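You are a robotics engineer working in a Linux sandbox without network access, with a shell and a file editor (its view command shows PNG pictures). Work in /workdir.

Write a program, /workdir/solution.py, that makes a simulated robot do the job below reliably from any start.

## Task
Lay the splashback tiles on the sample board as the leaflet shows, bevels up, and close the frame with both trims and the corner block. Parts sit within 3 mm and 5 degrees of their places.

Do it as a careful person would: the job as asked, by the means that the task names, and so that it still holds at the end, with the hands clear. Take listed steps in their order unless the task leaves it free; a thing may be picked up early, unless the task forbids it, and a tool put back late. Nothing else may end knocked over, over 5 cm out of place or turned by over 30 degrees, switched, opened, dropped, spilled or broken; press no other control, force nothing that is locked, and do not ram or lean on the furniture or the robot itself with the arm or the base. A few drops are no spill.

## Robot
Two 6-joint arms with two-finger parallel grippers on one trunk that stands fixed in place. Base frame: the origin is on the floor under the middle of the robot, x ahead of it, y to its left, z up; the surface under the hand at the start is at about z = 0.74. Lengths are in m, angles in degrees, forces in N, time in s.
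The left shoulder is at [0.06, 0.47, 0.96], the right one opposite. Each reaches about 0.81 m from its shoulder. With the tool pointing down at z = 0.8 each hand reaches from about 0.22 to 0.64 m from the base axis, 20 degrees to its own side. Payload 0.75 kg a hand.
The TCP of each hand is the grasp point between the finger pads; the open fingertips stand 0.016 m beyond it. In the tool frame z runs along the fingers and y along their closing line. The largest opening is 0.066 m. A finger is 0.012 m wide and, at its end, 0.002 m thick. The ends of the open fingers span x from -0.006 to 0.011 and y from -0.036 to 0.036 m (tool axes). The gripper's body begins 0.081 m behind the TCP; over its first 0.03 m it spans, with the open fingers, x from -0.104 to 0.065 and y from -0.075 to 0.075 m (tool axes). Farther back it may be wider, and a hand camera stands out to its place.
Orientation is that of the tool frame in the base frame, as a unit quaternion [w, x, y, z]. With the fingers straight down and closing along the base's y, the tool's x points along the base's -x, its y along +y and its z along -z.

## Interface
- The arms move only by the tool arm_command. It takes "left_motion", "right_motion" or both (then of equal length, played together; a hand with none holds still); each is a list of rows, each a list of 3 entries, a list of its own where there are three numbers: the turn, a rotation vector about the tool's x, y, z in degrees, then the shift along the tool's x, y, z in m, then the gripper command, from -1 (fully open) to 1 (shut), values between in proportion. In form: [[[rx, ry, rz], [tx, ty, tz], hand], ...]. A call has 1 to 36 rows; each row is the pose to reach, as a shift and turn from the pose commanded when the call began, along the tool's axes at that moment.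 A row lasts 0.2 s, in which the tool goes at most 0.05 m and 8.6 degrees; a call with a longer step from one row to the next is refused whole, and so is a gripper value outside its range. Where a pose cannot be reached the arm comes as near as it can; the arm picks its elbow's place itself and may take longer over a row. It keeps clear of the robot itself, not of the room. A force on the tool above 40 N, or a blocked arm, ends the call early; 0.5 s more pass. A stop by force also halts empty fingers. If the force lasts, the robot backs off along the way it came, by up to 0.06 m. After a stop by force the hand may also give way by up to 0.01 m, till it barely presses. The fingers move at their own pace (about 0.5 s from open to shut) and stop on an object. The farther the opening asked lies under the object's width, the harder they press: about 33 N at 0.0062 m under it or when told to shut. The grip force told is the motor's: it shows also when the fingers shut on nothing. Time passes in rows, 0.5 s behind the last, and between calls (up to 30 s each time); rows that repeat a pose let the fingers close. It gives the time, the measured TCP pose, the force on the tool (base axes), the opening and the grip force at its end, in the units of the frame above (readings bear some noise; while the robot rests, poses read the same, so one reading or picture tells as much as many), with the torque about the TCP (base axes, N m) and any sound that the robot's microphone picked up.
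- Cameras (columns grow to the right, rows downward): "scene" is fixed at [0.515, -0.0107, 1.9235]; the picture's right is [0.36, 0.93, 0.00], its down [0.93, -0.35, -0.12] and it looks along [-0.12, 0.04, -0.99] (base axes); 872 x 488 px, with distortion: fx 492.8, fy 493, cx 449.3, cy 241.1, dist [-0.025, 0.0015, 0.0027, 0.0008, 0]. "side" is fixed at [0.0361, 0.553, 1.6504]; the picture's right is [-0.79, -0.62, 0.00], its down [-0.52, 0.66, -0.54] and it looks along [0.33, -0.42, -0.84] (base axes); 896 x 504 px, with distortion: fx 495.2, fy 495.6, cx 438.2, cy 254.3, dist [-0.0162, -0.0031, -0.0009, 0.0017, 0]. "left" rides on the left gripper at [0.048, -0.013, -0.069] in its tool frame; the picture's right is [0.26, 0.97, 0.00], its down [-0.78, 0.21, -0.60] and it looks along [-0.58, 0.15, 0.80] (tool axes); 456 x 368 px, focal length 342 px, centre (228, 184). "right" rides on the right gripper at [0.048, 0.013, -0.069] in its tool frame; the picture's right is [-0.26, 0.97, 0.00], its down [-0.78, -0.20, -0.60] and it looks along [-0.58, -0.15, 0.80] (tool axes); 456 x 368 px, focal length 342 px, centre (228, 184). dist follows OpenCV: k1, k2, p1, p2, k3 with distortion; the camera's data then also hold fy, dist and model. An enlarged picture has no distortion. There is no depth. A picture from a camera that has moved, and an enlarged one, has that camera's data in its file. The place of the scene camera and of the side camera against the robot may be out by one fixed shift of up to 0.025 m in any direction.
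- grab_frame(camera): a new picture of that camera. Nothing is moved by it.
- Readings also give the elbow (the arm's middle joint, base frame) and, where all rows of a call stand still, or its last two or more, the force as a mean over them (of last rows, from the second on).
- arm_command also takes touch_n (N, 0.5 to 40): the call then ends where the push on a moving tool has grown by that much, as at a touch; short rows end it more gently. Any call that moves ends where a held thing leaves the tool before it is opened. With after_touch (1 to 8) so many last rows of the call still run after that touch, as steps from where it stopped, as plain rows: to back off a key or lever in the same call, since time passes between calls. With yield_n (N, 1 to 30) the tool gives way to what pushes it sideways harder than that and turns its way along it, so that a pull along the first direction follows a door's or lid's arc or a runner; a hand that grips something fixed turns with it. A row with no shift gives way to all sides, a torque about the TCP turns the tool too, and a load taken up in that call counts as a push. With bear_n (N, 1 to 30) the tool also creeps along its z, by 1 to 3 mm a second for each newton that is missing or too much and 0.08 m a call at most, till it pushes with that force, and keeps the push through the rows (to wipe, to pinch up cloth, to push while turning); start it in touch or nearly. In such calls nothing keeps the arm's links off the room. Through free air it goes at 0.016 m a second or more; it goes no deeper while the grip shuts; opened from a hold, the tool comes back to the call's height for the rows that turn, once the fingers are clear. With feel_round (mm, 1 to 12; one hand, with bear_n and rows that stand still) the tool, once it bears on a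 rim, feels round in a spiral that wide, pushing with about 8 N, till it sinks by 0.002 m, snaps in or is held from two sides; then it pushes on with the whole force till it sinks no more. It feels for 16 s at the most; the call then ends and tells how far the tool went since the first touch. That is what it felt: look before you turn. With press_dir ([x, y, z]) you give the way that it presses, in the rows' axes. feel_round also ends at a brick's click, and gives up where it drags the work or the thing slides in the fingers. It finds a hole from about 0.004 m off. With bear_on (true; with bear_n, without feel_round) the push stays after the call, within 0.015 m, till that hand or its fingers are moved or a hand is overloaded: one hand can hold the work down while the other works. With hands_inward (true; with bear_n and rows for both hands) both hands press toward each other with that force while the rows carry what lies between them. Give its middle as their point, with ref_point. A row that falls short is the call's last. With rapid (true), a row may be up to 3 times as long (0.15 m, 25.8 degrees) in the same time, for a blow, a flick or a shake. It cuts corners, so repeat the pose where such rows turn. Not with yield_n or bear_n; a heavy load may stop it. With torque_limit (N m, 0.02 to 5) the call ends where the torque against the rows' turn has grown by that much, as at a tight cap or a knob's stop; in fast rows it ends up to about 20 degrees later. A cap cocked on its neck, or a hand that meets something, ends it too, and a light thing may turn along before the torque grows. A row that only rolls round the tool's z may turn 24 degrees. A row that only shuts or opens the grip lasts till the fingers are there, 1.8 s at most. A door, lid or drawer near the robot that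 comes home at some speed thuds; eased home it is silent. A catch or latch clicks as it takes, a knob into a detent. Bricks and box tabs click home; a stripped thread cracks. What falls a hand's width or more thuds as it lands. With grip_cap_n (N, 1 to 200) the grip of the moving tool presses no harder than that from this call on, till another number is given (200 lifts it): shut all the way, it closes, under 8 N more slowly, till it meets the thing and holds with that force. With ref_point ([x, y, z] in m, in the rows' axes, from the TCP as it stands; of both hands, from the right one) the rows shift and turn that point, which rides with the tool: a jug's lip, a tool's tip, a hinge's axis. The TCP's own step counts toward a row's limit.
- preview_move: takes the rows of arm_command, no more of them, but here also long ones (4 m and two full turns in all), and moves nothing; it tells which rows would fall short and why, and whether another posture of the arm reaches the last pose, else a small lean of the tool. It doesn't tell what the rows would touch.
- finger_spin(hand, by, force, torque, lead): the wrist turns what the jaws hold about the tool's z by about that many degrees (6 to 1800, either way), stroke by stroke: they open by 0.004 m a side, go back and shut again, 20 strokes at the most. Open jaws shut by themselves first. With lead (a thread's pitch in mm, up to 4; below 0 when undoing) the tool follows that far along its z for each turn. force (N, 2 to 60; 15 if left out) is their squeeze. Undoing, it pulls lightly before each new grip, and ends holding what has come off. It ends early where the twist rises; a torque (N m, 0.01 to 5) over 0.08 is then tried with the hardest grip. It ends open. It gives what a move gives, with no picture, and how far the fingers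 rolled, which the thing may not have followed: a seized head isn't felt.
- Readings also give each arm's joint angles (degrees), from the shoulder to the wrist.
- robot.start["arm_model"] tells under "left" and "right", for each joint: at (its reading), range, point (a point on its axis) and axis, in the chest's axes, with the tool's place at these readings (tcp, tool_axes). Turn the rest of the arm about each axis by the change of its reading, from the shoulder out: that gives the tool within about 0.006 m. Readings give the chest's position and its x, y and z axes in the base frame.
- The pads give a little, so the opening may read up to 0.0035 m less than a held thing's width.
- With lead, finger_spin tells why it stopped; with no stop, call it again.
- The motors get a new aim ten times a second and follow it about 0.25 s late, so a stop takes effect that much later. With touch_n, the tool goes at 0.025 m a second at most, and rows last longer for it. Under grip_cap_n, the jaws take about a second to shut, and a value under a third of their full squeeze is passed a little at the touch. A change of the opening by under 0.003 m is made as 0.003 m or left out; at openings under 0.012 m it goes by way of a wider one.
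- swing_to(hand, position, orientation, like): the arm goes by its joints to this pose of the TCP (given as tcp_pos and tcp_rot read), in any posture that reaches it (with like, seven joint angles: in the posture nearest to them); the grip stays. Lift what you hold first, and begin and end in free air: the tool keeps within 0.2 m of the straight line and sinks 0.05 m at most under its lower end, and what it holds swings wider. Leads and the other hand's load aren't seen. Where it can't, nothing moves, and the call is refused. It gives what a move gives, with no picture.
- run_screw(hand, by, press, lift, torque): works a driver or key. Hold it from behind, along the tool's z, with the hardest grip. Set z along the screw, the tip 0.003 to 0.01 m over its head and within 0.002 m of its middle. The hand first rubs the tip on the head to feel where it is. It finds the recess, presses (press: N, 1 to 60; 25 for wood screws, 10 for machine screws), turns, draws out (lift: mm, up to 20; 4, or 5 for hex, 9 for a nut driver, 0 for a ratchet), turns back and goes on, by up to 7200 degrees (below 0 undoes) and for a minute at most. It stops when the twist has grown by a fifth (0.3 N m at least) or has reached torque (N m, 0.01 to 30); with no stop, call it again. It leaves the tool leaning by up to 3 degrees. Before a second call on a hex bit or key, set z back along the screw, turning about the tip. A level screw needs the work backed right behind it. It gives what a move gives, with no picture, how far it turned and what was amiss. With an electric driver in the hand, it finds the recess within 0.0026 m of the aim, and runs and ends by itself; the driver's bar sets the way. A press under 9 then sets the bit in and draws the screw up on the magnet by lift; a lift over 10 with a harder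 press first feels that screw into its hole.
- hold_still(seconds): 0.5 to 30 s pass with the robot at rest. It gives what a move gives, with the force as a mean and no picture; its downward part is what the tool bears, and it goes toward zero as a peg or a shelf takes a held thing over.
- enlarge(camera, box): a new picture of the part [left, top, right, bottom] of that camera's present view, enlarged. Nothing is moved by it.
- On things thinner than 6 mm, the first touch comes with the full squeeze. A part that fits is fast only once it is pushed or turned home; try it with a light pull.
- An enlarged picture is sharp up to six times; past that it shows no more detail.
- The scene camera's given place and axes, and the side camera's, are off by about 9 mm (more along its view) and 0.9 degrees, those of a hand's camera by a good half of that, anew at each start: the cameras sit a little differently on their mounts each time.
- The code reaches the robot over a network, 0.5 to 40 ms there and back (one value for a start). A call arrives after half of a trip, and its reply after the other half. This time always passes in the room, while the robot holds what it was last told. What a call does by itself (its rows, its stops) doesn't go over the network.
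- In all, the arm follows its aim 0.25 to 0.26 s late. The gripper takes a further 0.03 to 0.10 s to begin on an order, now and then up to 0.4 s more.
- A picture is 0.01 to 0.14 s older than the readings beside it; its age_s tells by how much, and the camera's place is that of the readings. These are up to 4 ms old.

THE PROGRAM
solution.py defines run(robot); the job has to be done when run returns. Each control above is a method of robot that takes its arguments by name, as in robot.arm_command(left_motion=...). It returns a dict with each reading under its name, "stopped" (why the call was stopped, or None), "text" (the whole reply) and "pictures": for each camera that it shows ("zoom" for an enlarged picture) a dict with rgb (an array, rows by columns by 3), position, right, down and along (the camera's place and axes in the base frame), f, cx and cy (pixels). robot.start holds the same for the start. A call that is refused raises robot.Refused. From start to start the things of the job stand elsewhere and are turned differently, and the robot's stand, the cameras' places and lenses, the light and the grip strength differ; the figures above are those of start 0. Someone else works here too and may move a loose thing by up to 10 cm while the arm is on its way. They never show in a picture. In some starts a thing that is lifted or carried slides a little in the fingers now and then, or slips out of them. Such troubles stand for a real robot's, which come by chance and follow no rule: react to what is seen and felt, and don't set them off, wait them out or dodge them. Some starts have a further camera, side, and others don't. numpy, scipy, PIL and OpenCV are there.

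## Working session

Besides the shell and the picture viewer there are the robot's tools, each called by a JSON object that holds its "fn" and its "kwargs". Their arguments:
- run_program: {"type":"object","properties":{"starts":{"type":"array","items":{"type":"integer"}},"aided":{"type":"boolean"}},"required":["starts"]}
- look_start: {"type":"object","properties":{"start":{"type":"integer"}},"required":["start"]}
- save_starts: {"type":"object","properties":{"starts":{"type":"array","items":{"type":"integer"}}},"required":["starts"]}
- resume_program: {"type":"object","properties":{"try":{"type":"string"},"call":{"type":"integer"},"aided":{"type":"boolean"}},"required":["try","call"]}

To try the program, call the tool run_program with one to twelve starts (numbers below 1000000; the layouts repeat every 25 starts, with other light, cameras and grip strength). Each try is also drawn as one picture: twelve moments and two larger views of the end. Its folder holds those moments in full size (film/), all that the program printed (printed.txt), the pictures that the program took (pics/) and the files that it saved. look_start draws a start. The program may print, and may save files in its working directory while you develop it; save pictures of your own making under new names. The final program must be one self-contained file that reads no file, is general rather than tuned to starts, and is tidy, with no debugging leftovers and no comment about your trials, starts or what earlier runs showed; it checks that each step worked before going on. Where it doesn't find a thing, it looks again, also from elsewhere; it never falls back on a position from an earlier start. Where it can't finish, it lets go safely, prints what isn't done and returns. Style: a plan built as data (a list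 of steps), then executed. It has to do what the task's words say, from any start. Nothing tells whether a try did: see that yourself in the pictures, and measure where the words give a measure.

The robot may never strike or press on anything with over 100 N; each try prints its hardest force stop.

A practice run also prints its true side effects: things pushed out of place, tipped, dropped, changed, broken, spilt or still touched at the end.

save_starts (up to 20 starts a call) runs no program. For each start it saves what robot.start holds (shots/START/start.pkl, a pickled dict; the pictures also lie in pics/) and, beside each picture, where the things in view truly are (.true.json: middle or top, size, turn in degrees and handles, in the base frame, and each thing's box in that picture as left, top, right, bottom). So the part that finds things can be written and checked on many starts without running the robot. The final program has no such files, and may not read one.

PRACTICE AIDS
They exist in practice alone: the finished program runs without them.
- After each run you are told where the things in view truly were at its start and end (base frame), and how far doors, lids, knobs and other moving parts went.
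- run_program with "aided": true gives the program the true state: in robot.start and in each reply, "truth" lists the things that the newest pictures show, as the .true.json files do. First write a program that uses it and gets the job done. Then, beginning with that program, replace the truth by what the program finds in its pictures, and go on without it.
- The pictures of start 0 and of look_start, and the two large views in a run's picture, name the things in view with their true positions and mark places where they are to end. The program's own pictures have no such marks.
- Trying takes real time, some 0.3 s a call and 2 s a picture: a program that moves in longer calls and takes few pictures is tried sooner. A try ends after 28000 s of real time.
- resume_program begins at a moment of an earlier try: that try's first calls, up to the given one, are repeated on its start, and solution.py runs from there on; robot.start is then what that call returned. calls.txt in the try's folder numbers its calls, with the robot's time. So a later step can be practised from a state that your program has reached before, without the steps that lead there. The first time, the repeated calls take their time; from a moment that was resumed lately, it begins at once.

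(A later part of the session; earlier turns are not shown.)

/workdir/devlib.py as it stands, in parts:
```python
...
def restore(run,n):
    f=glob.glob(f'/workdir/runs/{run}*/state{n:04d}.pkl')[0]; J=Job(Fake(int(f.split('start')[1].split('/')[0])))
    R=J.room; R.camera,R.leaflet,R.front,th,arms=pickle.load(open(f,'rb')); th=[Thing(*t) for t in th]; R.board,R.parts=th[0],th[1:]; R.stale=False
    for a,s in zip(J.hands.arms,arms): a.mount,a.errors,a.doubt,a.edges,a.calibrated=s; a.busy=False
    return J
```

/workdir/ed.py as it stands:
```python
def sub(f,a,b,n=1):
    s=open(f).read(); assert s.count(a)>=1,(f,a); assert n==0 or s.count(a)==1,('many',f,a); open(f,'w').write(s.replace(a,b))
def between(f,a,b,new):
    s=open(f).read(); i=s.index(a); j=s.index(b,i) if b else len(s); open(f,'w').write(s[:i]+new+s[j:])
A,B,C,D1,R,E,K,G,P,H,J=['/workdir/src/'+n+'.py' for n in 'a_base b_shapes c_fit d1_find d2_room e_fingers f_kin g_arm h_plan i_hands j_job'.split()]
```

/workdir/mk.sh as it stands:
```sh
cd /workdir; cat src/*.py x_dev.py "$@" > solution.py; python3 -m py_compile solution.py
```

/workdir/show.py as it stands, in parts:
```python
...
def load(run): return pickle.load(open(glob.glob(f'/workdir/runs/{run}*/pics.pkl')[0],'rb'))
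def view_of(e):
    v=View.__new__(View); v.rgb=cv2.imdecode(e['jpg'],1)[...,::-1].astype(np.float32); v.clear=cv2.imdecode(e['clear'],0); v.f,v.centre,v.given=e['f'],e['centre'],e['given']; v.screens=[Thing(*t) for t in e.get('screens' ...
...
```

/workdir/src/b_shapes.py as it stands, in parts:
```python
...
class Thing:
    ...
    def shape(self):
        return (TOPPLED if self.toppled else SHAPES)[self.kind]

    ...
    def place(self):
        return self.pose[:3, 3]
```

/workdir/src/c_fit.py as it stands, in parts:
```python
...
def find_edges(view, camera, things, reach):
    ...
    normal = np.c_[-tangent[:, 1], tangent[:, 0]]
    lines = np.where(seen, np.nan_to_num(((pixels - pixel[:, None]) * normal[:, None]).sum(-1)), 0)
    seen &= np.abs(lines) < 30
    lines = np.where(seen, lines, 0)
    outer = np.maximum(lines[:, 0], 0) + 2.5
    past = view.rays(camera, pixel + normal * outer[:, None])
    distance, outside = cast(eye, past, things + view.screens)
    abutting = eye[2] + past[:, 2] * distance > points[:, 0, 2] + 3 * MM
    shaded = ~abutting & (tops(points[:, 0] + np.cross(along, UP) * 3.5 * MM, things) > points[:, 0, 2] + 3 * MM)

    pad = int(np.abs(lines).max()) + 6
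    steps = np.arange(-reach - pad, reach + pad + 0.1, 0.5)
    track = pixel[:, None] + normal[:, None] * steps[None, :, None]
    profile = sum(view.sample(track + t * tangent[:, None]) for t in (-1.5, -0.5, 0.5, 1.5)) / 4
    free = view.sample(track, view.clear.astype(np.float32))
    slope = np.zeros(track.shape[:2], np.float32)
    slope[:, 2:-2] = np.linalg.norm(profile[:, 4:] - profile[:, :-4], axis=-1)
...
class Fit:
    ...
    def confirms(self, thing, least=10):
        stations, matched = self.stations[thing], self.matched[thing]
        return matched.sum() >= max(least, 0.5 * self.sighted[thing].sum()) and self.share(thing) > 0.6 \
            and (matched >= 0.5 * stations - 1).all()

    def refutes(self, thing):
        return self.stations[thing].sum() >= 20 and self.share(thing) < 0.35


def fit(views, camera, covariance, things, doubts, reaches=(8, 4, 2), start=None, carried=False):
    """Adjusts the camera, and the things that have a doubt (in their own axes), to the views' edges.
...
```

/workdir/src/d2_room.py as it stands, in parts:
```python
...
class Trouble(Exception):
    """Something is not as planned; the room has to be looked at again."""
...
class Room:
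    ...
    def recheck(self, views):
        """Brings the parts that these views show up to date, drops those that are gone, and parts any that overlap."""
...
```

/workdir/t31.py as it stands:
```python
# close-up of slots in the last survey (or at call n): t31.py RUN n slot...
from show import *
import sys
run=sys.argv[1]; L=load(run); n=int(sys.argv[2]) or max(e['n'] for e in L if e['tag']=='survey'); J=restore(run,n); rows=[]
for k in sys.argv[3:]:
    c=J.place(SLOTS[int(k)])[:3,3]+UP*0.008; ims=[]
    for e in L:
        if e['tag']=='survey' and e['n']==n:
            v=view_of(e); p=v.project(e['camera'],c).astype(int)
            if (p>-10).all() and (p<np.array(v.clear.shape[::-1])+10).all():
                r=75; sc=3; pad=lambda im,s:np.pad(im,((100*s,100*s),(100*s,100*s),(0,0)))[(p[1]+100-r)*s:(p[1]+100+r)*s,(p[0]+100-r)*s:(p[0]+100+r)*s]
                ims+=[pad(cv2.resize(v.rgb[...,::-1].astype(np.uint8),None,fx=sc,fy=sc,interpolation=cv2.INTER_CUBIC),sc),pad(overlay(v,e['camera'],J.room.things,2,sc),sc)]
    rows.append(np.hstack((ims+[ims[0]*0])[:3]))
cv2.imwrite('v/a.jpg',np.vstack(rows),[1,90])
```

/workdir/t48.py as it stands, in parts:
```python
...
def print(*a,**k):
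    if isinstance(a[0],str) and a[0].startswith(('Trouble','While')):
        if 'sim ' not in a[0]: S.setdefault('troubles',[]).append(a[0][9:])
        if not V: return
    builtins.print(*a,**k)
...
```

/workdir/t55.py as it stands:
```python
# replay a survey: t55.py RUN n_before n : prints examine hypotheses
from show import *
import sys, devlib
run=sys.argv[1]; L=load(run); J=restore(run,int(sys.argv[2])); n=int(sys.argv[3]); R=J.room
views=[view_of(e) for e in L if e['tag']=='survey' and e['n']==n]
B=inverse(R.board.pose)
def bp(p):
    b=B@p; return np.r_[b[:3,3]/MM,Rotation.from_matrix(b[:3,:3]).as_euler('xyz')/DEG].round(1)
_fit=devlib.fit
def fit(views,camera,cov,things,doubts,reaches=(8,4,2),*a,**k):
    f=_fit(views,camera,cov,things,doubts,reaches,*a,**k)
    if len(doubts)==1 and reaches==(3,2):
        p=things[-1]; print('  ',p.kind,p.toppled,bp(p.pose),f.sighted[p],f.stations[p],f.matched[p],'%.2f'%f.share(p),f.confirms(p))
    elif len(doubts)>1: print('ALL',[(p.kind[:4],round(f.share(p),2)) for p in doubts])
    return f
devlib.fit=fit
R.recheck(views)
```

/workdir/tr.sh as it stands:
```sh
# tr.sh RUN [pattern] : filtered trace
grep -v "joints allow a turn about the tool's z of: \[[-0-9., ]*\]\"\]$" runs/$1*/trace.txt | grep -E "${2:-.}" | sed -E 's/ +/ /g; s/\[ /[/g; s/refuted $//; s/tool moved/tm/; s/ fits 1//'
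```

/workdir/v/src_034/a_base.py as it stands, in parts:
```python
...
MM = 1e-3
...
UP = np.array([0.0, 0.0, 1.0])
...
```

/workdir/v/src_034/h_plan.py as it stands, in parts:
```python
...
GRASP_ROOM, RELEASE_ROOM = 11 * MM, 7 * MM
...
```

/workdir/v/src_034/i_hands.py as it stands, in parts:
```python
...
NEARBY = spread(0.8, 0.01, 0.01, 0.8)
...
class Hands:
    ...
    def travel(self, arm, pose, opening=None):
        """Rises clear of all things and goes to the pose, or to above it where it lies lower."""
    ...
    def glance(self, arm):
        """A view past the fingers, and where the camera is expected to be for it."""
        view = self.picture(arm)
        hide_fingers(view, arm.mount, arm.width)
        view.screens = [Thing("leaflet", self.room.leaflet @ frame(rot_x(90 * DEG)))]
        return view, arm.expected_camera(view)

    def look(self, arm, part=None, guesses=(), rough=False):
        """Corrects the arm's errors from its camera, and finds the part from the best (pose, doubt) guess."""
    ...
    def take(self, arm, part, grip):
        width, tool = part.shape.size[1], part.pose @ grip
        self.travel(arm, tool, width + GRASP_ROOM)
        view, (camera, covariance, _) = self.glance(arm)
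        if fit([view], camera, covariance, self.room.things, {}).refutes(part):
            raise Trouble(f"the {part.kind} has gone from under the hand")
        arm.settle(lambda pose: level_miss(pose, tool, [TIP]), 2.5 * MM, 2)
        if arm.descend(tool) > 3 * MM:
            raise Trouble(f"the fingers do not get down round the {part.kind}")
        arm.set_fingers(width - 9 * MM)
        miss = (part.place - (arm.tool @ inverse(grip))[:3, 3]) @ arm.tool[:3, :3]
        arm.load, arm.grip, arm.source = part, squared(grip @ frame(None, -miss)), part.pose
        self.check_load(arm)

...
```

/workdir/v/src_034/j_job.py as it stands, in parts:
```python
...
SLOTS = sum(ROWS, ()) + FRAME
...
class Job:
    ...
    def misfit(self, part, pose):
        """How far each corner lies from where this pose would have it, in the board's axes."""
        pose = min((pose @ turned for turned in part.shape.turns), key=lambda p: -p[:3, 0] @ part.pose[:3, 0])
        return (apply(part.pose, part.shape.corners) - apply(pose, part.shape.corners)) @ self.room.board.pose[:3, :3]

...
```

View /workdir/v/a.jpg

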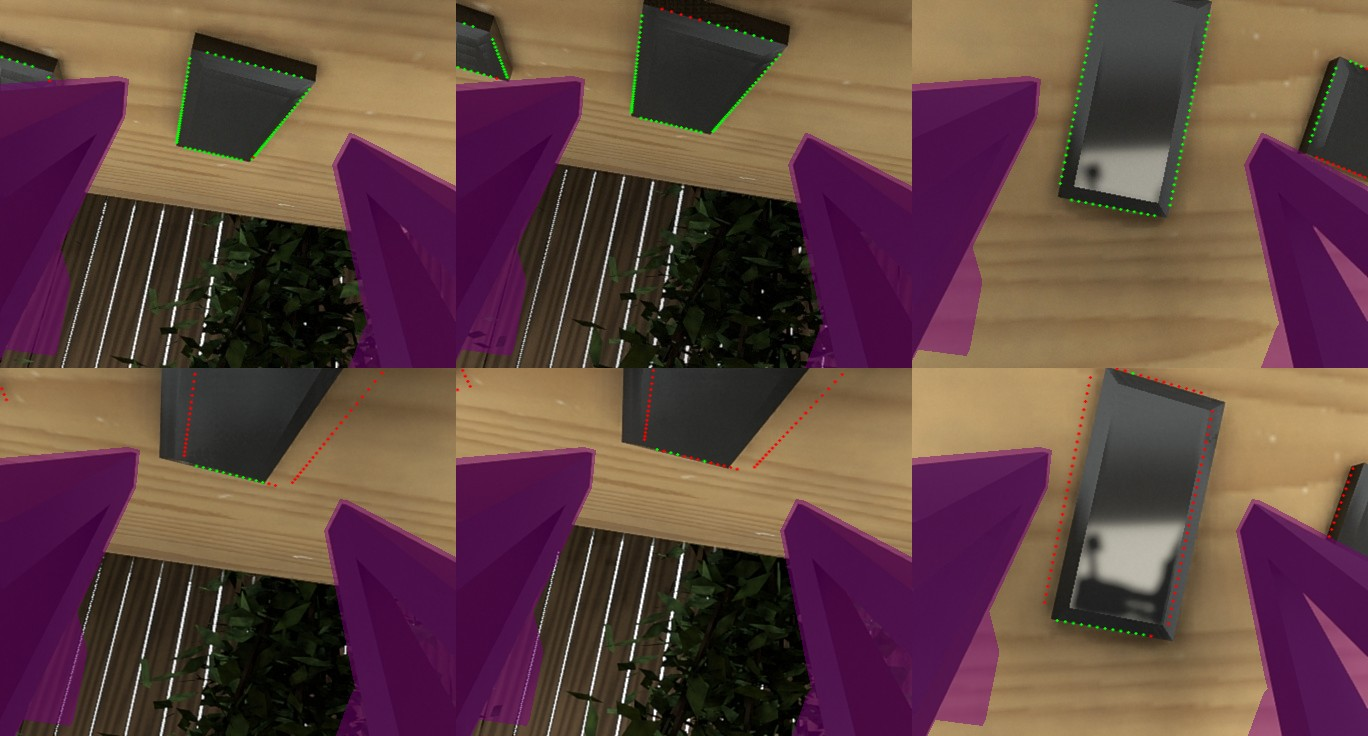

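```bash
cd /workdir && python3 - <<'EOF'
from ed import *
sub(H,'''        width, tool = part.shape.size[1], part.pose @ grip
        self.travel(arm, tool, width + GRASP_ROOM)
        view, (camera, covariance, _) = self.glance(arm)
        if fit([view], camera, covariance, self.room.things, {}).refutes(part):
            raise Trouble(f"the {part.kind} has gone from under the hand")
''','''        width = part.shape.size[1]
        self.travel(arm, part.pose @ grip, width + GRASP_ROOM)
        if not self.look(arm, part, [(part.pose, NEARBY)]):
            view, (camera, covariance, _) = self.glance(arm)
            if fit([view], camera, covariance, self.room.things, {}, (14, 8, 4, 2)).refutes(part):
                raise Trouble(f"the {part.kind} has gone from under the hand")
        tool = part.pose @ grip
''')
EOF
bash tr.sh 034_start135 "DO |PRINT|survey|CARRY|PUSH|BEAR_ON|look#|take:|refine" | awk '$2>=1055 && $2<=1130' | sed -E 's/laid: .* 13:/ 13:/' | cut -c1-250; echo; bash tr.sh 034_start134 "DO |PRINT|survey|CARRY|PUSH|BEAR_ON|look#|take:" | awk '$2>=750 && $2<=830' | sed -E 's/laid: .* 9:/ 9:/' | cut -c1-250
```

```text
1935.9 1056 look#270 True share 0.92 of 251 tm [0. 0. -0.1] [0. 0. -0.] corner block [1. 13.] [2. 14.] vs guess [-0.3 -0.9 0.3 -0.2 0. 0.1] b(-208.1 -305.9 14.7 | -0.2 0.6 90.5) slot[-1.1 -0.1 3.1] max 3.2 
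1943.7 1061 survey: pics to #271; 17 parts, missing [];  13:0.3,-0.3/-0.1 14:-0.3,0.6/-0.1
1943.7 1061 BEAR_ON right at [462. -170.9 780.7] shift [0. 0. 0.] tilt 0
1954.9 1063 look#272 True share 1.00 of 389 tm [-0.8 -0.3 -0.3] [0. 0. -0.1] 
1962.5 1067 DO ('pin', ['the long trim on the near pins'])
1962.5 1067 CARRY right long trim [400.1 56.3 740. ] cost 1.6 tilt 22 off 0 spots 4
1966.4 1069 look#273 True share 0.95 of 258 tm [1.3 -0.8 0.3] [-0.1 -0. -0.1] long trim [137. 11.] [138. 11.] vs guess [-0.1 -0.3 -0. -0. 0. 0. ] b(-270.7 -77.8 -0.0 | -0.0 -0.0 99.6) slot[-63.7 71.1 -11.6] max 88.5 
1970.7 1073 take: width 15.2 miss [-2.2 -0.9 -5.2] rot [-0.7 0.6 0.2] F [-7.7 -8.3 3.6]
1973.2 1075 look#274 True share 0.99 of 169 tm [-0.4 0.6 -0.3] [-0. 0. 0.1] long trim [42. 0.] [44. 0.] vs guess [-0.6 0.5 0.1 1.2 0.1 0. ] b(-208.8 -148.2 39.3 | 0.0 -1.4 90.3) slot[-1.8 0.7 27.7] max 31.5 
1973.2 1075 PRINT Trouble: the long trim cannot be set down as it is held.
1988.2 1092 survey: pics to #283; 17 parts, missing [];  13:0.2,-0.3/-0.1 14:0.1,0.6/0.0
1988.2 1092 CARRY left long trim [351.2 62.6 740. ] cost 1.6 tilt 12 off 0 spots 4
1996.0 1094 look#284 True share 0.93 of 346 tm [-0.7 -0.9 0.4] [-0. 0. -0.1] long trim [126. 11.] [133. 11.] vs guess [0.7 1.1 -0. 0. 0. 0.1] b(-318.9 -71.0 -0.0 | 0.0 0.0 -88.9) slot[-111.9 77.9 -11.6] max 114.9 
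2000.6 1099 take: width 15.0 miss [-1.2 0. -0.8] rot [0.1 0.2 0.2] F [-3.5 3.4 2.2]
2004.9 1101 look#285 True share 0.98 of 134 tm [0.1 0.4 -0.3] [-0. -0. 0.1] long trim [35. 0.] [37. 0.] vs guess [0.1 0.2 0.1 -0.8 0.1 -0.1] b(-207.9 -148.9 35.9 | -0.1 -0.5 -90.6) slot[-0.9 0. 24.3] max 25.7 
2005.9 1103 look#286 True share 0.98 of 126 tm [0.3 0.1 -0.2] [0. -0. -0.] long trim [35. 0.] [37. 0.] vs guess [0.4 -0.3 -0.4 0.2 0. -0.1] b(-206.1 -149.4 28.1 | 0.3 -0.0 -90.0) slot[0.9 -0.5 16.5] max 16.7 
2005.9 1105 refine: slot[1. -1.1 16.5] max 16.7
2010.8 1109 look#289 True share 0.91 of 138 tm [0. -0.1 0. ] [0. -0. 0.] long trim [37. 0.] [39. 0.] vs guess [0.1 -0.6 0.1 -1.4 -0.1 0. ] b(-207.3 -151.5 40.7 | 0.1 -1.8 -90.2) slot[-0.3 -2.6 29.1] max 33.8 
2011.8 1111 look#290 True share 0.95 of 128 tm [-0.1 -0. -0.1] [-0. 0. -0.] long trim [36. 0.] [39. 0.] vs guess [-0.2 -0.4 0.7 -0.3 0.1 -0. ] b(-207.8 -151.1 30.7 | -0.0 -0.7 -89.8) slot[-0.8 -2.2 19.1] max 20.8 
2011.8 1113 refine: slot[-0.5 -2.3 19.1] max 20.8
2018.5 1121 look#293 True share 0.99 of 119 tm [0.2 0. -0.2] [0. 0. 0.] long trim [36. 0.] [36. 0.] vs guess [0.3 -0.3 -0.5 -0.4 0. 0. ] b(-207.3 -148.9 12.8 | 0.1 -0.4 -90.2) slot[-0.3 0. 1.2] max 2.2 
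2027.2 1126 survey: pics to #294; 17 parts, missing [];  13:0.4,-0.9/0.2 14:0.1,0.6/-0.3 15:-0.3,0.0/0.0
2027.2 1126 BEAR_ON left at [465.3 74.4 780.7] shift [0. 0. 0.] tilt 0
2032.6 1128 look#295 True share 0.98 of 567 tm [-1.2 -0.7 0.6] [0.1 -0. -0. ] 

1333.6 754 survey: pics to #185; 16 parts, missing ['corner block'];  9:1.5,0.5/0.1
1333.6 754 CARRY left half tile [450.5 0.2 751.6] cost 0.9 tilt 12 off 0 spots 12
1342.3 756 look#186 True share 0.98 of 499 tm [-1. 0.1 0. ] [-0.1 0.1 -0.1] half tile [26. 25.] [26. 26.] vs guess [-0. -0.7 0. -0. -0. 0. ] b(-200.9 -137.8 11.6 | 0.0 0.0 -90.2) slot[-27.2 -112.7 -0. ] max 112.7 
1347.7 761 take: width 48.0 miss [1.7 0.1 -1.9] rot [0. -0.2 0.1] F [4.4 -3.8 4.5]
1352.8 763 look#187 True share 0.97 of 427 tm [-0.1 0.2 -0.4] [0.1 0.1 -0.1] half tile [9. 25.] [9. 26.] vs guess [-1.6 0.5 0.8 0.3 0.7 -0.1] b(-178.1 -43.6 41.8 | -0.1 0.5 -0.4) slot[-4.3 -18.5 30.2] max 30.5 
1352.8 763 PRINT Trouble: the half tile cannot be set down as it is held.
1370.0 786 survey: pics to #202; 16 parts, missing ['corner block'];  9:1.6,0.3/0.1
1394.4 788 look#203 False share 0.00 of 0 tm [-0.6 0.1 0.4] [-0.1 -0. -0. ] 
1394.4 789 CARRY left half tile [450.6 0.5 751.6] cost 1.6 tilt 22 off 0 spots 12
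1409.2 793 look#204 True share 0.89 of 596 tm [-0.7 -0. 0.4] [-0.1 -0. -0.1] half tile [26. 26.] [26. 26.] vs guess [-0.1 -0.3 0. -0. 0. 0.1] b(-200.9 -137.2 11.6 | 0.0 0.0 -89.7) slot[-27.2 -112. -0. ] max 112.1 
1413.7 797 take: width 48.0 miss [0.9 -1. 0.1] rot [-0.2 -0.1 -0.1] F [-2.4 2.6 2. ]
1419.4 799 look#205 True share 0.91 of 404 tm [0.3 -0.4 -0.4] [-0. -0.2 0.1] half tile [12. 25.] [13. 26.] vs guess [1.2 -0. 0.5 0. -3.4 0. ] b(-173.4 -39.0 41.2 | -0.2 -3.3 0.2) slot[0.3 -13.9 29.6] max 31.1 
1430.5 807 survey: pics to #206; 17 parts, missing [];  9:1.6,0.6/0.1 10:-1.9,-16.8/0.1 corner-TOPPLED:b(20.2_-810.3_-0.0_|_-0.0_-0.0_109.7)
1430.5 807 PUSH left half tile shift [3. 21.5 0. ] tilt 33 cost 0.7 expect slot[1.2 0.7 -0. ] max 1.2
1438.6 809 look#207 True share 0.98 of 554 tm [-0. 0.6 0.1] [0.2 0.2 -0.2] 
1451.6 818 survey: pics to #208; 17 parts, missing [];  9:1.5,0.6/0.1 10:-0.2,1.0/0.0 corner-TOPPLED:b(20.2_-810.3_-0.0_|_-0.0_-0.0_109.7)
1451.6 818 DO ('lay', ['the half tile in row 4, place 4'])
1451.6 818 CARRY right half tile [384.9 -379.9 740. ] cost 0.7 tilt 0 off 0 spots 12
1459.9 820 look#209 True share 0.96 of 78 tm [-0.1 0.5 0.1] [0.1 -0. 0. ] half tile [26. 26.] [26. 26.] vs guess [0.2 0.5 0. 0. -0. 0.1] b(-267.4 -516.6 -0.0 | -0.0 -0.0 49.9) 
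1464.0 824 take: width 48.0 miss [-2.2 -0.3 -0.1] rot [-0.2 0.3 -0.1] F [-2.7 -0.4 5.2]
1468.8 826 look#210 True share 0.98 of 256 tm [0.4 -1.3 -0.3] [-0.2 0.1 -0.2] half tile [13. 26.] [13. 26.] vs guess [0.2 -1.3 -0. 0. -0.4 -0.2] b(-176.2 -266.3 38.2 | -0.1 -0.2 0.4) slot[-2.5 6.4 26.6] max 26.7 
```

```bash
cd /workdir && sleep 420; pgrep -f t58.py | wc -l; grep -c " ok" v/first.txt v/later.txt; grep -v " ok" v/first.txt | cut -c1-220; grep -v " ok" v/later.txt | grep -v start134 | cut -c1-220
```

```text
2
v/first.txt:24
v/later.txt:139
034_start134 17 (['corner block d 1083.8 a 2.7 '], 'low', [], 'missing', [])
034_start135 1015 (['grey tile d 0.6 a 0.0 '], 'low', [], 'missing', [])
034_start135 1189 (['grey tile d 0.6 a 0.8 '], 'low', [], 'missing', [])
034_start132 753 (['grey tile d 1.2 a 0.0 '], 'low', [], 'missing', [])
034_start132 859 (['grey tile d 1.0 a 0.0 ', 'half tile d 0.6 a 0.8 '], 'low', [], 'missing', [])
034_start130 658 (['grey tile d 6.5 a 0.2 ASKEW'], 'low', [], 'missing', [])
034_start127 846 (['half tile d 0.7 a 0.0 '], 'low', [], 'missing', [])
034_start126 869 (['long trim d 1.0 a 0.0 '], 'low', [], 'missing', [])
034_start125 747 (['grey tile d 0.6 a 0.0 '], 'low', [], 'missing', [])
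034_start125 896 (['long trim d 0.7 a 0.0 '], 'low', [], 'missing', [])
033_start144 618 (['black tile d 0.7 a 0.0 '], 'low', [], 'missing', [])
033_start144 765 (['black tile d 0.7 a 0.0 '], 'low', [], 'missing', [])
033_start144 787 (['black tile d 0.6 a 0.0 '], 'low', [], 'missing', [])
033_start144 906 (['black tile d 0.6 a 0.0 '], 'low', [], 'missing', [])
033_start123 330 (['half tile d 0.2 a 0.0 ASKEW'], 'low', [], 'missing', [])
033_start122 566 (['black tile d 0.9 a 0.0 '], 'low', [], 'missing', [])
033_start122 759 (['black tile d 0.9 a 0.0 '], 'low', [], 'missing', [])
033_start112 795 (['grey tile d 1.1 a 0.0 '], 'low', [], 'missing', [])
032_start128 840 (['grey tile d 0.6 a 0.0 '], 'low', [], 'missing', [])
032_start128 1000 (['half tile d 0.8 a 0.7 '], 'low', [], 'missing', [])
032_start117 186 (['black tile d 0.6 a 0.0 '], 'low', [], 'missing', [])
032_start115 479 (['half tile d 0.8 a 0.1 '], 'low', [], 'missing', [])
032_start115 632 (['half tile d 0.9 a 0.1 '], 'low', [], 'missing', [])
032_start115 793 (['half tile d 0.9 a 0.0 '], 'low', [('black tile', 0.65)], 'missing', ['grey tile', 'half tile'])
032_start115 802 (['half tile d 1.1 a 0.0 '], 'low', [('black tile', 0.65)], 'missing', ['grey tile', 'half tile'])
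032_start115 853 (['half tile d 0.8 a 0.1 '], 'low', [], 'missing', [])
032_start115 968 (['half tile d 0.9 a 0.1 ', 'black tile d 0.7 a 0.0 '], 'low', [], 'missing', [])
```

```bash
cd /workdir && python3 t55.py 034_start130 658 658 | sed 's/np.float64//g' | grep -v trim | head -24; bash tr.sh 034_start130 survey | awk '$2==658' | cut -c1-400; python3 t31.py 034_start130 658 11 12
```

```text
ALL [('blac', (1.0)), ('grey', (0.9)), ('blac', (1.0)), ('gree', (1.0)), ('half', (0.99)), ('half', (1.0)), ('long', (0.98)), ('shor', (0.98)), ('corn', (1.0)), ('blac', (0.99)), ('grey', (1.0)), ('grey', (1.0)), ('half', (0.96)), ('blac', (1.0)), ('blac', (1.0)), ('half', (1.0)), ('grey', (0.85))]
   grey tile False [-171.8  -98.1   11.6   -0.    -0.   -89.6] [204.  78.] [202.  78.] [202.  37.] 0.85 False
   grey tile False [-171.8  -98.1   11.6   -0.    -0.   -89.6] [204.  78.] [202.  78.] [202.  37.] 0.85 False
   grey tile False [-171.8  -98.1   11.6   -0.    -0.   -89.6] [204.  78.] [202.  78.] [202.  37.] 0.85 False
   grey tile False [-171.8  -98.1   11.6   -0.    -0.   -89.6] [204.  78.] [202.  78.] [202.  37.] 0.85 False
   grey tile False [-171.8  -98.1   11.6   -0.    -0.   -89.6] [204.  78.] [202.  78.] [202.  37.] 0.85 False
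   grey tile False [-171.8  -97.1   11.6   -0.     0.   -89.7] [204.  52.] [202.  52.] [202.  21.] 0.88 False
   grey tile False [-171.7 -104.1   11.6   -0.     0.   -89.7] [208.  30.] [206.  30.] [204.   0.] 0.86 False
   grey tile False [-172.2 -200.6   11.6    0.     0.    90.3] [146.  78.] [143.  77.] [143.  54.] 0.90 True
   grey tile False [-172.2 -200.6   11.6    0.     0.    90.3] [146.  78.] [143.  77.] [143.  54.] 0.90 True
   grey tile False [-172.2 -200.6   11.6    0.     0.    90.3] [146.  78.] [143.  77.] [143.  54.] 0.90 True
   grey tile False [-172.2 -200.6   11.6    0.     0.    90.3] [146.  78.] [143.  77.] [143.  54.] 0.90 True
   grey tile False [-172.2 -200.6   11.6    0.     0.    90.3] [146.  78.] [143.  77.] [143.  54.] 0.90 True
   grey tile False [-172.2 -206.6   11.6    0.     0.    90.3] [140.  50.] [137.  50.] [137.   0.] 0.73 False
   grey tile False [-172.3 -194.6   11.6    0.    -0.    90.2] [150.  78.] [148.  78.] [148.   0.] 0.65 False
1011.9 658 survey: pics to #170; 17 parts, missing []; laid: 0:1.1,0.3/0.0 1:1.1,0.6/-0.0 2:0.9,1.1/0.2 3:1.4,0.4/-0.1 4:1.4,1.0/-0.0 5:1.1,1.1/-0.3 6:1.2,0.9/0.8 7:1.6,0.4/-0.2 8:1.7,0.5/0.1 9:1.3,0.8/0.2 10:0.9,1.1/0.3 11:1.9,1.8/0.3 12:1.5,-2.4/0.4 13:1.8,-4.0/-0.5
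```

View /workdir/v/a.jpg

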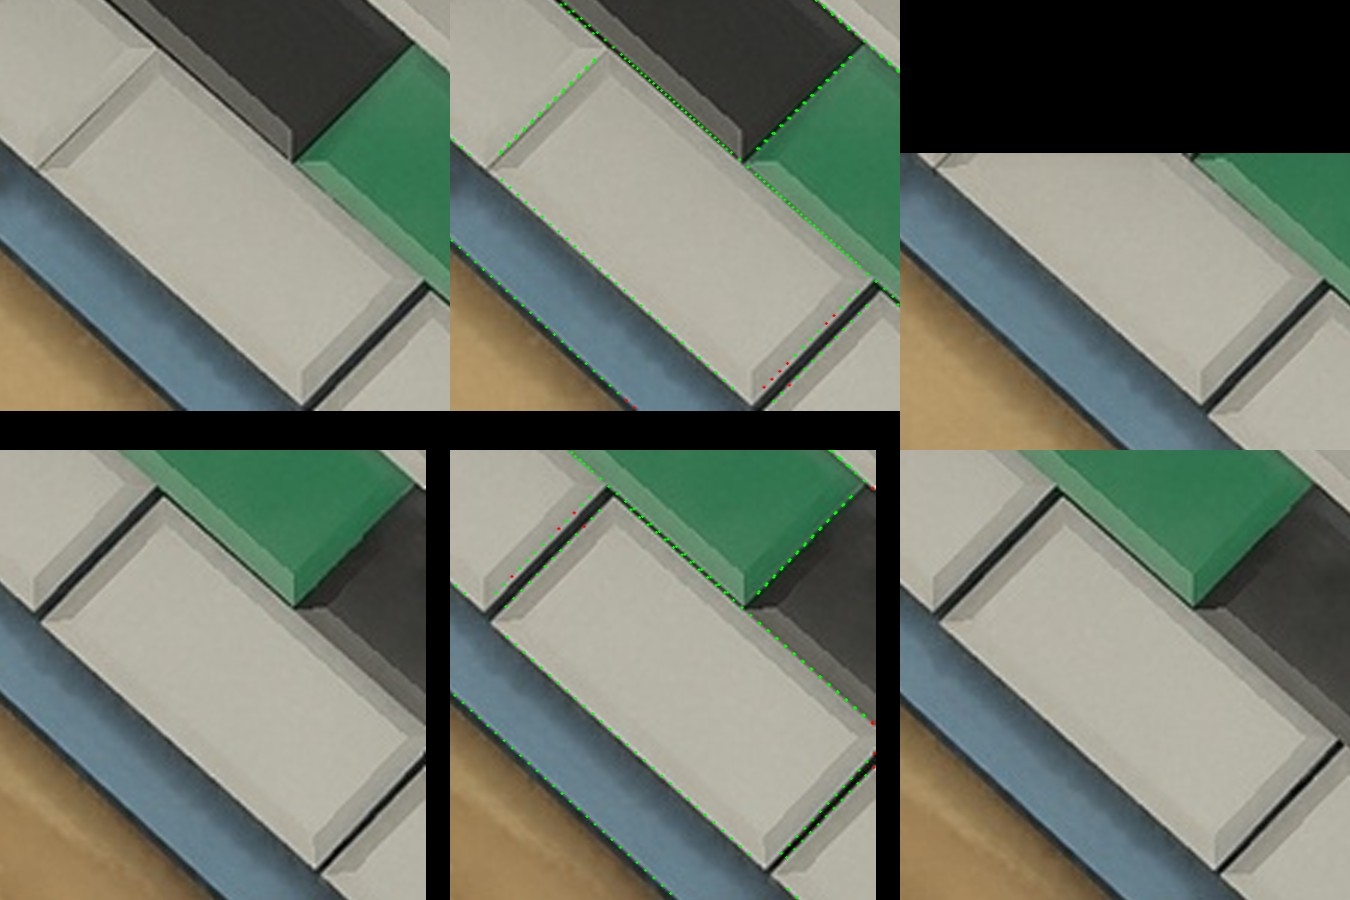

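```bash
cd /workdir && pkill -f t58.py; python3 - <<'EOF'
from ed import *
sub(C,'np.cross(along, UP) * 3.5 * MM','np.cross(along, UP) * 6.5 * MM')
sub(C,'(matched >= 0.5 * stations - 1).all()','(matched >= 0.35 * stations - 0.5).all()')
EOF
python3 t55.py 034_start130 658 658 | sed 's/np.float64//g' | grep -v trim | head -24; (python3 t58.py later 0 2 034_ 033_ 032_ 030_ > v/later0.txt 2>&1 &) ;  python3 t58.py later 1 2 034_ 033_ 032_ 030_ > v/later1.txt 2>&1; sleep 30; cat v/later[01].txt | grep -c " ok"; cat v/later[01].txt | grep -v " ok" | grep -v start134 | cut -c1-200 | sed "s/, 'low', \[\], 'missing', \[\]//"
```

```text
ALL [('blac', (1.0)), ('grey', (1.0)), ('blac', (1.0)), ('gree', (1.0)), ('half', (0.99)), ('half', (1.0)), ('long', (0.98)), ('shor', (0.98)), ('corn', (1.0)), ('blac', (0.99)), ('grey', (1.0)), ('grey', (1.0)), ('half', (0.96)), ('blac', (1.0)), ('blac', (1.0)), ('half', (1.0)), ('grey', (1.0))]
151
034_start132 753 (['grey tile d 1.2 a 0.0 '])
034_start132 859 (['grey tile d 1.0 a 0.0 ', 'half tile d 0.6 a 0.8 '])
034_start127 846 (['half tile d 0.7 a 0.0 '])
034_start125 896 (['long trim d 0.7 a 0.0 '])
033_start123 330 (['half tile d 0.2 a 0.0 ASKEW'])
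032_start117 186 (['black tile d 0.6 a 0.0 '])
034_start135 1015 (['grey tile d 0.6 a 0.0 '])
034_start135 1189 (['grey tile d 0.6 a 0.8 '])
034_start130 658 (['grey tile d 0.7 a 0.1 '])
034_start126 869 (['long trim d 1.0 a 0.0 '])
033_start144 618 (['black tile d 0.7 a 0.0 '])
033_start144 765 (['black tile d 0.7 a 0.0 '])
033_start144 787 (['black tile d 0.6 a 0.0 '])
033_start144 906 (['black tile d 0.6 a 0.0 '])
033_start122 566 (['black tile d 0.9 a 0.0 '])
033_start122 759 (['black tile d 0.9 a 0.0 '])
033_start112 795 (['grey tile d 1.1 a 0.0 '])
032_start128 840 (['grey tile d 0.6 a 0.0 '])
032_start128 1000 (['half tile d 0.8 a 0.7 '])
032_start115 479 (['half tile d 0.8 a 0.1 '])
032_start115 632 (['half tile d 0.9 a 0.1 '])
032_start115 793 (['half tile d 0.9 a 0.0 ', 'grey tile d 99.0 a 0.7 ', 'half tile d 98.1 a 0.1 '])
032_start115 802 (['half tile d 1.1 a 0.0 ', 'grey tile d 99.0 a 0.7 ', 'half tile d 98.2 a 0.2 '])
032_start115 853 (['half tile d 0.8 a 0.1 '])
032_start115 968 (['half tile d 0.9 a 0.1 ', 'black tile d 0.7 a 0.0 '])
030_start121 831 ([], 'low', [('black tile', 0.0)], 'missing', [])
030_start121 848 ([], 'low', [('black tile', 0.0)], 'missing', [])
030_start121 865 ([], 'low', [('black tile', 0.0)], 'missing', [])
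030_start121 882 ([], 'low', [('black tile', 0.0)], 'missing', [])
030_start121 931 ([], 'low', [('black tile', 0.0)], 'missing', [])
030_start121 948 ([], 'low', [('black tile', 0.0)], 'missing', [])
030_start121 965 ([], 'low', [('black tile', 0.0)], 'missing', [])
030_start121 982 ([], 'low', [('black tile', 0.0)], 'missing', [])
```

```bash
cd /workdir && ls runs/034_start132 | grep -v state; cat > t63.py <<'EOF'
from show import *
import sys
TR={'034_start132':[(.75,0),(.75,1),(.75,0),(1.25,.25),(1.25,.5),(1.25,.5),(1.25,.75),(1.75,1),(1.75,1),(1.75,2),(2.25,1.25),(1.25,1.5),(1.25,-.5),(2.25,-.25)]}
for run in sys.argv[1:]:
    S=pickle.load(open(f'v/sv_{run}.pkl','rb')); n=max(S); J=restore(run,n); R=J.room
    def est(): return np.array([min((J.misfit(p,J.place(s)).mean(0)[:2]/MM for p in R.parts if p.kind==s.kind),key=np.linalg.norm) for s in SLOTS])
    a=est(); R.recheck([view_of(e) for e in S[n]]); b=est()
    print(run,n); print('old',a.T.round(1)); print('new',b.T.round(1))
    if run in TR: print('true',np.array(TR[run]).T)
EOF
python3 t63.py 034_start132 034_start135
```

```text
calls.txt
film
film.png
pics
pics.pkl
printed.txt
solution.py
trace.txt
034_start132 906
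old [[ 0.7  0.7  0.7  1.1  1.1  1.1  1.1  1.6  1.4  1.4  2.3  0.9  0.8  2.1 -0.4 -0.5 -0.5]
 [ 0.3  0.7  0.   0.4  0.5  0.6 -0.2  0.9  1.3  1.7  0.9  1.  -0.4 -0.2  0.1 -0.1 -0. ]]
new [[ 0.6  0.5  0.6  1.1  1.1  1.1  1.1  1.5  1.4  1.4  1.8  1.   0.9  2.  -0.4 -0.5 -0.5]
 [ 0.4  0.7  0.1  0.4  0.5  0.6 -0.2  0.9  1.3  1.6  0.9  1.  -0.4 -0.2  0.1 -0.1  0. ]]
true [[ 0.75  0.75  0.75  1.25  1.25  1.25  1.25  1.75  1.75  1.75  2.25  1.25  1.25  2.25]
 [ 0.    1.    0.    0.25  0.5   0.5   0.75  1.    1.    2.    1.25  1.5  -0.5  -0.25]]
034_start135 1189
old [[ 1.   1.1  1.1  1.4  1.4  1.4  1.4  1.6  1.7  1.8  0.9  1.3  1.9  0.4 -0.1 -0.3 -0.4]
 [ 1.   1.5  0.1  1.   1.5  1.3 -0.3  1.   1.5 -0.4  0.7 -0.9 -1.2 -0.8  0.5  0.   0.2]]
new [[ 1.   1.   1.1  1.3  1.4  1.4  1.4  1.6  1.7  1.8  0.9  1.3  1.3  0.4 -0.1 -0.3 -0.4]
 [ 0.6  1.3  0.2  1.   1.5  1.3 -0.3  0.8  1.3 -0.4  0.7 -0.9 -1.  -0.8  0.4  0.1  0.3]]
```

```bash
cd /workdir && bash tr.sh 034_start135 survey | grep " 9:" | sed -E 's/survey.*( 6:[^ ]*).*( 8:[^ ]*)( 9:[^ ]*).*/\1\2\3/' | awk '{printf "%s %s %s %s | ", $2,$3,$4,$5} END {print ""}'; python3 t31.py 034_start135 1189 9 6
```

```text
226 survey: pics to | 800 6:1.4,0.9/0.0 8:1.8,1.0/0.1 9:-10.1,-3.3/-0.2 | 812 6:1.4,0.9/0.0 8:1.8,0.9/0.1 9:1.9,-1.8/0.0 | 823 6:1.4,0.9/0.0 8:1.8,0.8/0.1 9:1.8,-1.4/0.1 | 834 6:1.4,0.9/0.0 8:1.8,1.0/0.1 9:1.7,-0.4/0.2 | 845 6:1.4,0.9/0.0 8:1.8,1.0/0.1 9:1.6,0.7/0.2 | 854 6:1.4,0.9/0.0 8:1.8,1.0/0.1 9:1.6,0.4/0.3 | 870 6:1.4,0.9/0.0 8:1.7,1.1/0.2 9:1.6,0.7/0.3 | 887 6:1.4,0.9/0.0 8:1.8,1.0/0.1 9:1.6,0.7/0.2 | 897 6:1.5,0.9/-0.0 8:1.9,1.0/0.1 9:1.7,0.7/0.3 | 913 6:1.4,0.9/0.0 8:1.8,1.0/0.1 9:1.6,0.7/0.2 | 924 6:1.4,0.9/-0.0 8:1.8,1.0/0.1 9:1.6,0.7/0.3 | 935 6:1.4,0.9/0.0 8:1.8,1.0/0.1 9:1.6,0.7/0.3 | 947 6:1.4,0.9/0.0 8:1.8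,1.1/0.1 9:1.7,0.7/0.2 | 965 6:1.4,0.9/-0.0 8:1.8,1.0/0.1 9:1.7,0.7/0.3 | 977 6:1.4,0.9/0.0 8:1.9,1.0/0.0 9:1.7,0.7/0.3 | 994 6:1.5,0.9/-0.0 8:2.0,1.0/0.0 9:1.7,0.7/0.3 | 1006 6:1.4,0.9/0.0 8:1.9,1.0/0.0 9:1.9,0.7/0.0 | 1015 6:1.4,0.9/-0.0 8:1.9,1.0/0.0 9:1.9,0.4/0.1 | 1025 6:1.4,0.9/-0.0 8:1.9,1.0/0.0 9:1.9,0.7/0.1 | 1034 6:1.4,0.9/-0.0 8:1.9,1.0/0.0 9:1.9,0.4/0.1 | 1061 6:1.5,0.9/0.0 8:2.0,1.0/0.0 9:1.9,0.5/0.1 | 1092 6:1.4,0.9/-0.0 8:1.9,1.0/0.0 9:1.9,0.4/0.1 | 1126 6:1.4,0.9/0.0 8:1.9,1.0/0.0 9:1.9,0.6/0.0 | 1165 6:1.4,-0.3/0.1 8:1.7,1.5/0.1 9:1.8,-0.4/0.0 | 1189 6:1.4,-0.3/0.1 8:1.7,1.5/0.1 9:1.8,-0.4/0.0 | 
```

View /workdir/v/a.jpg

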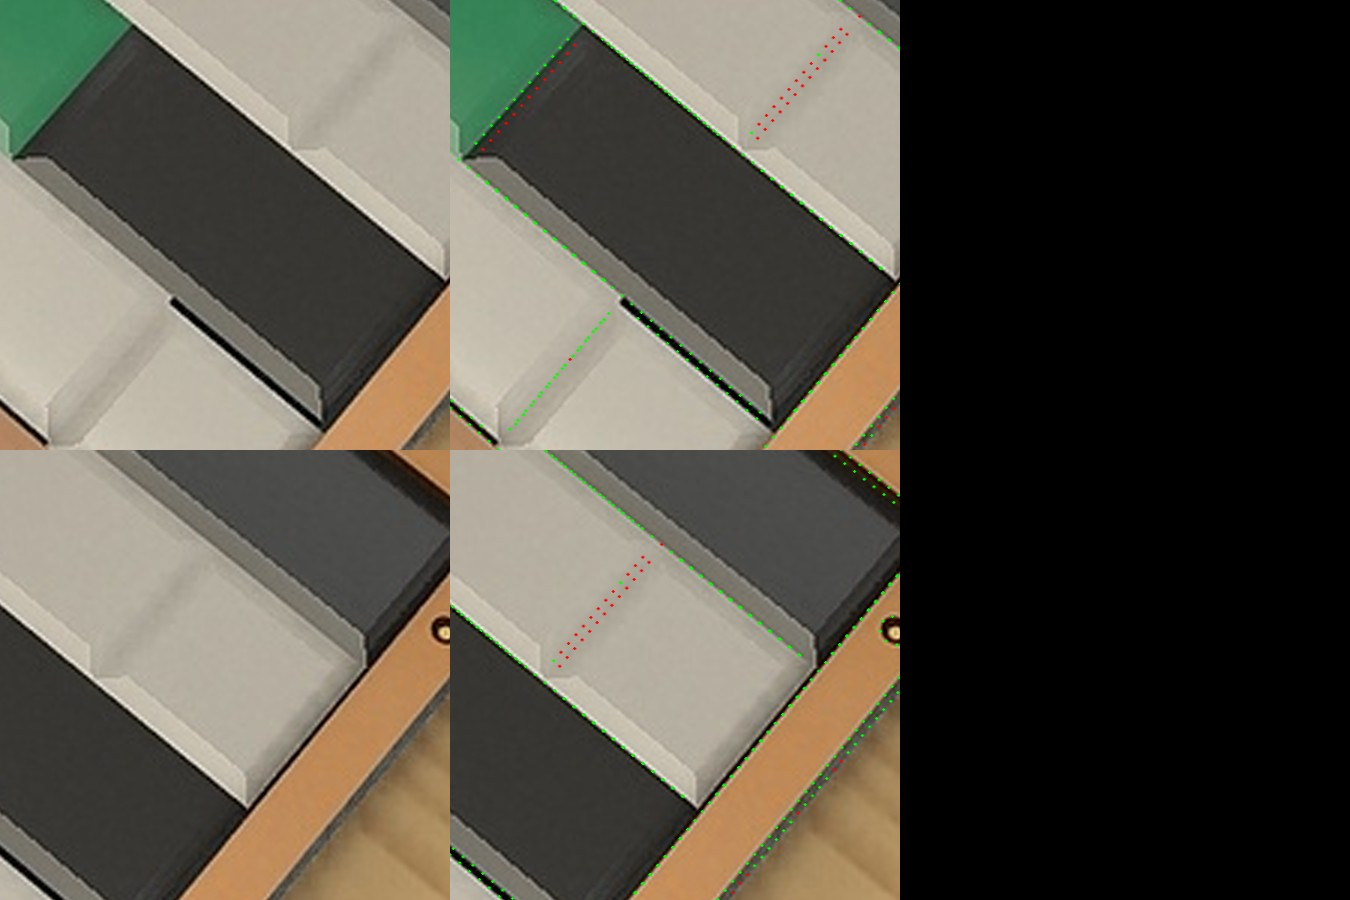

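```bash
cd /workdir && (python3 t58.py first 0 2 > v/first0.txt 2>&1 &) ;  timeout 560 python3 t58.py first 1 2 > v/first1.txt 2>&1; cat v/first[01].txt | grep -c " ok"; cat v/first[01].txt | grep -v " ok" | cut -c1-200; bash mk.sh
```

```text
52
034_start134 17 (['corner block d 1083.8 a 2.7 '], 'low', [], 'missing', [])
```

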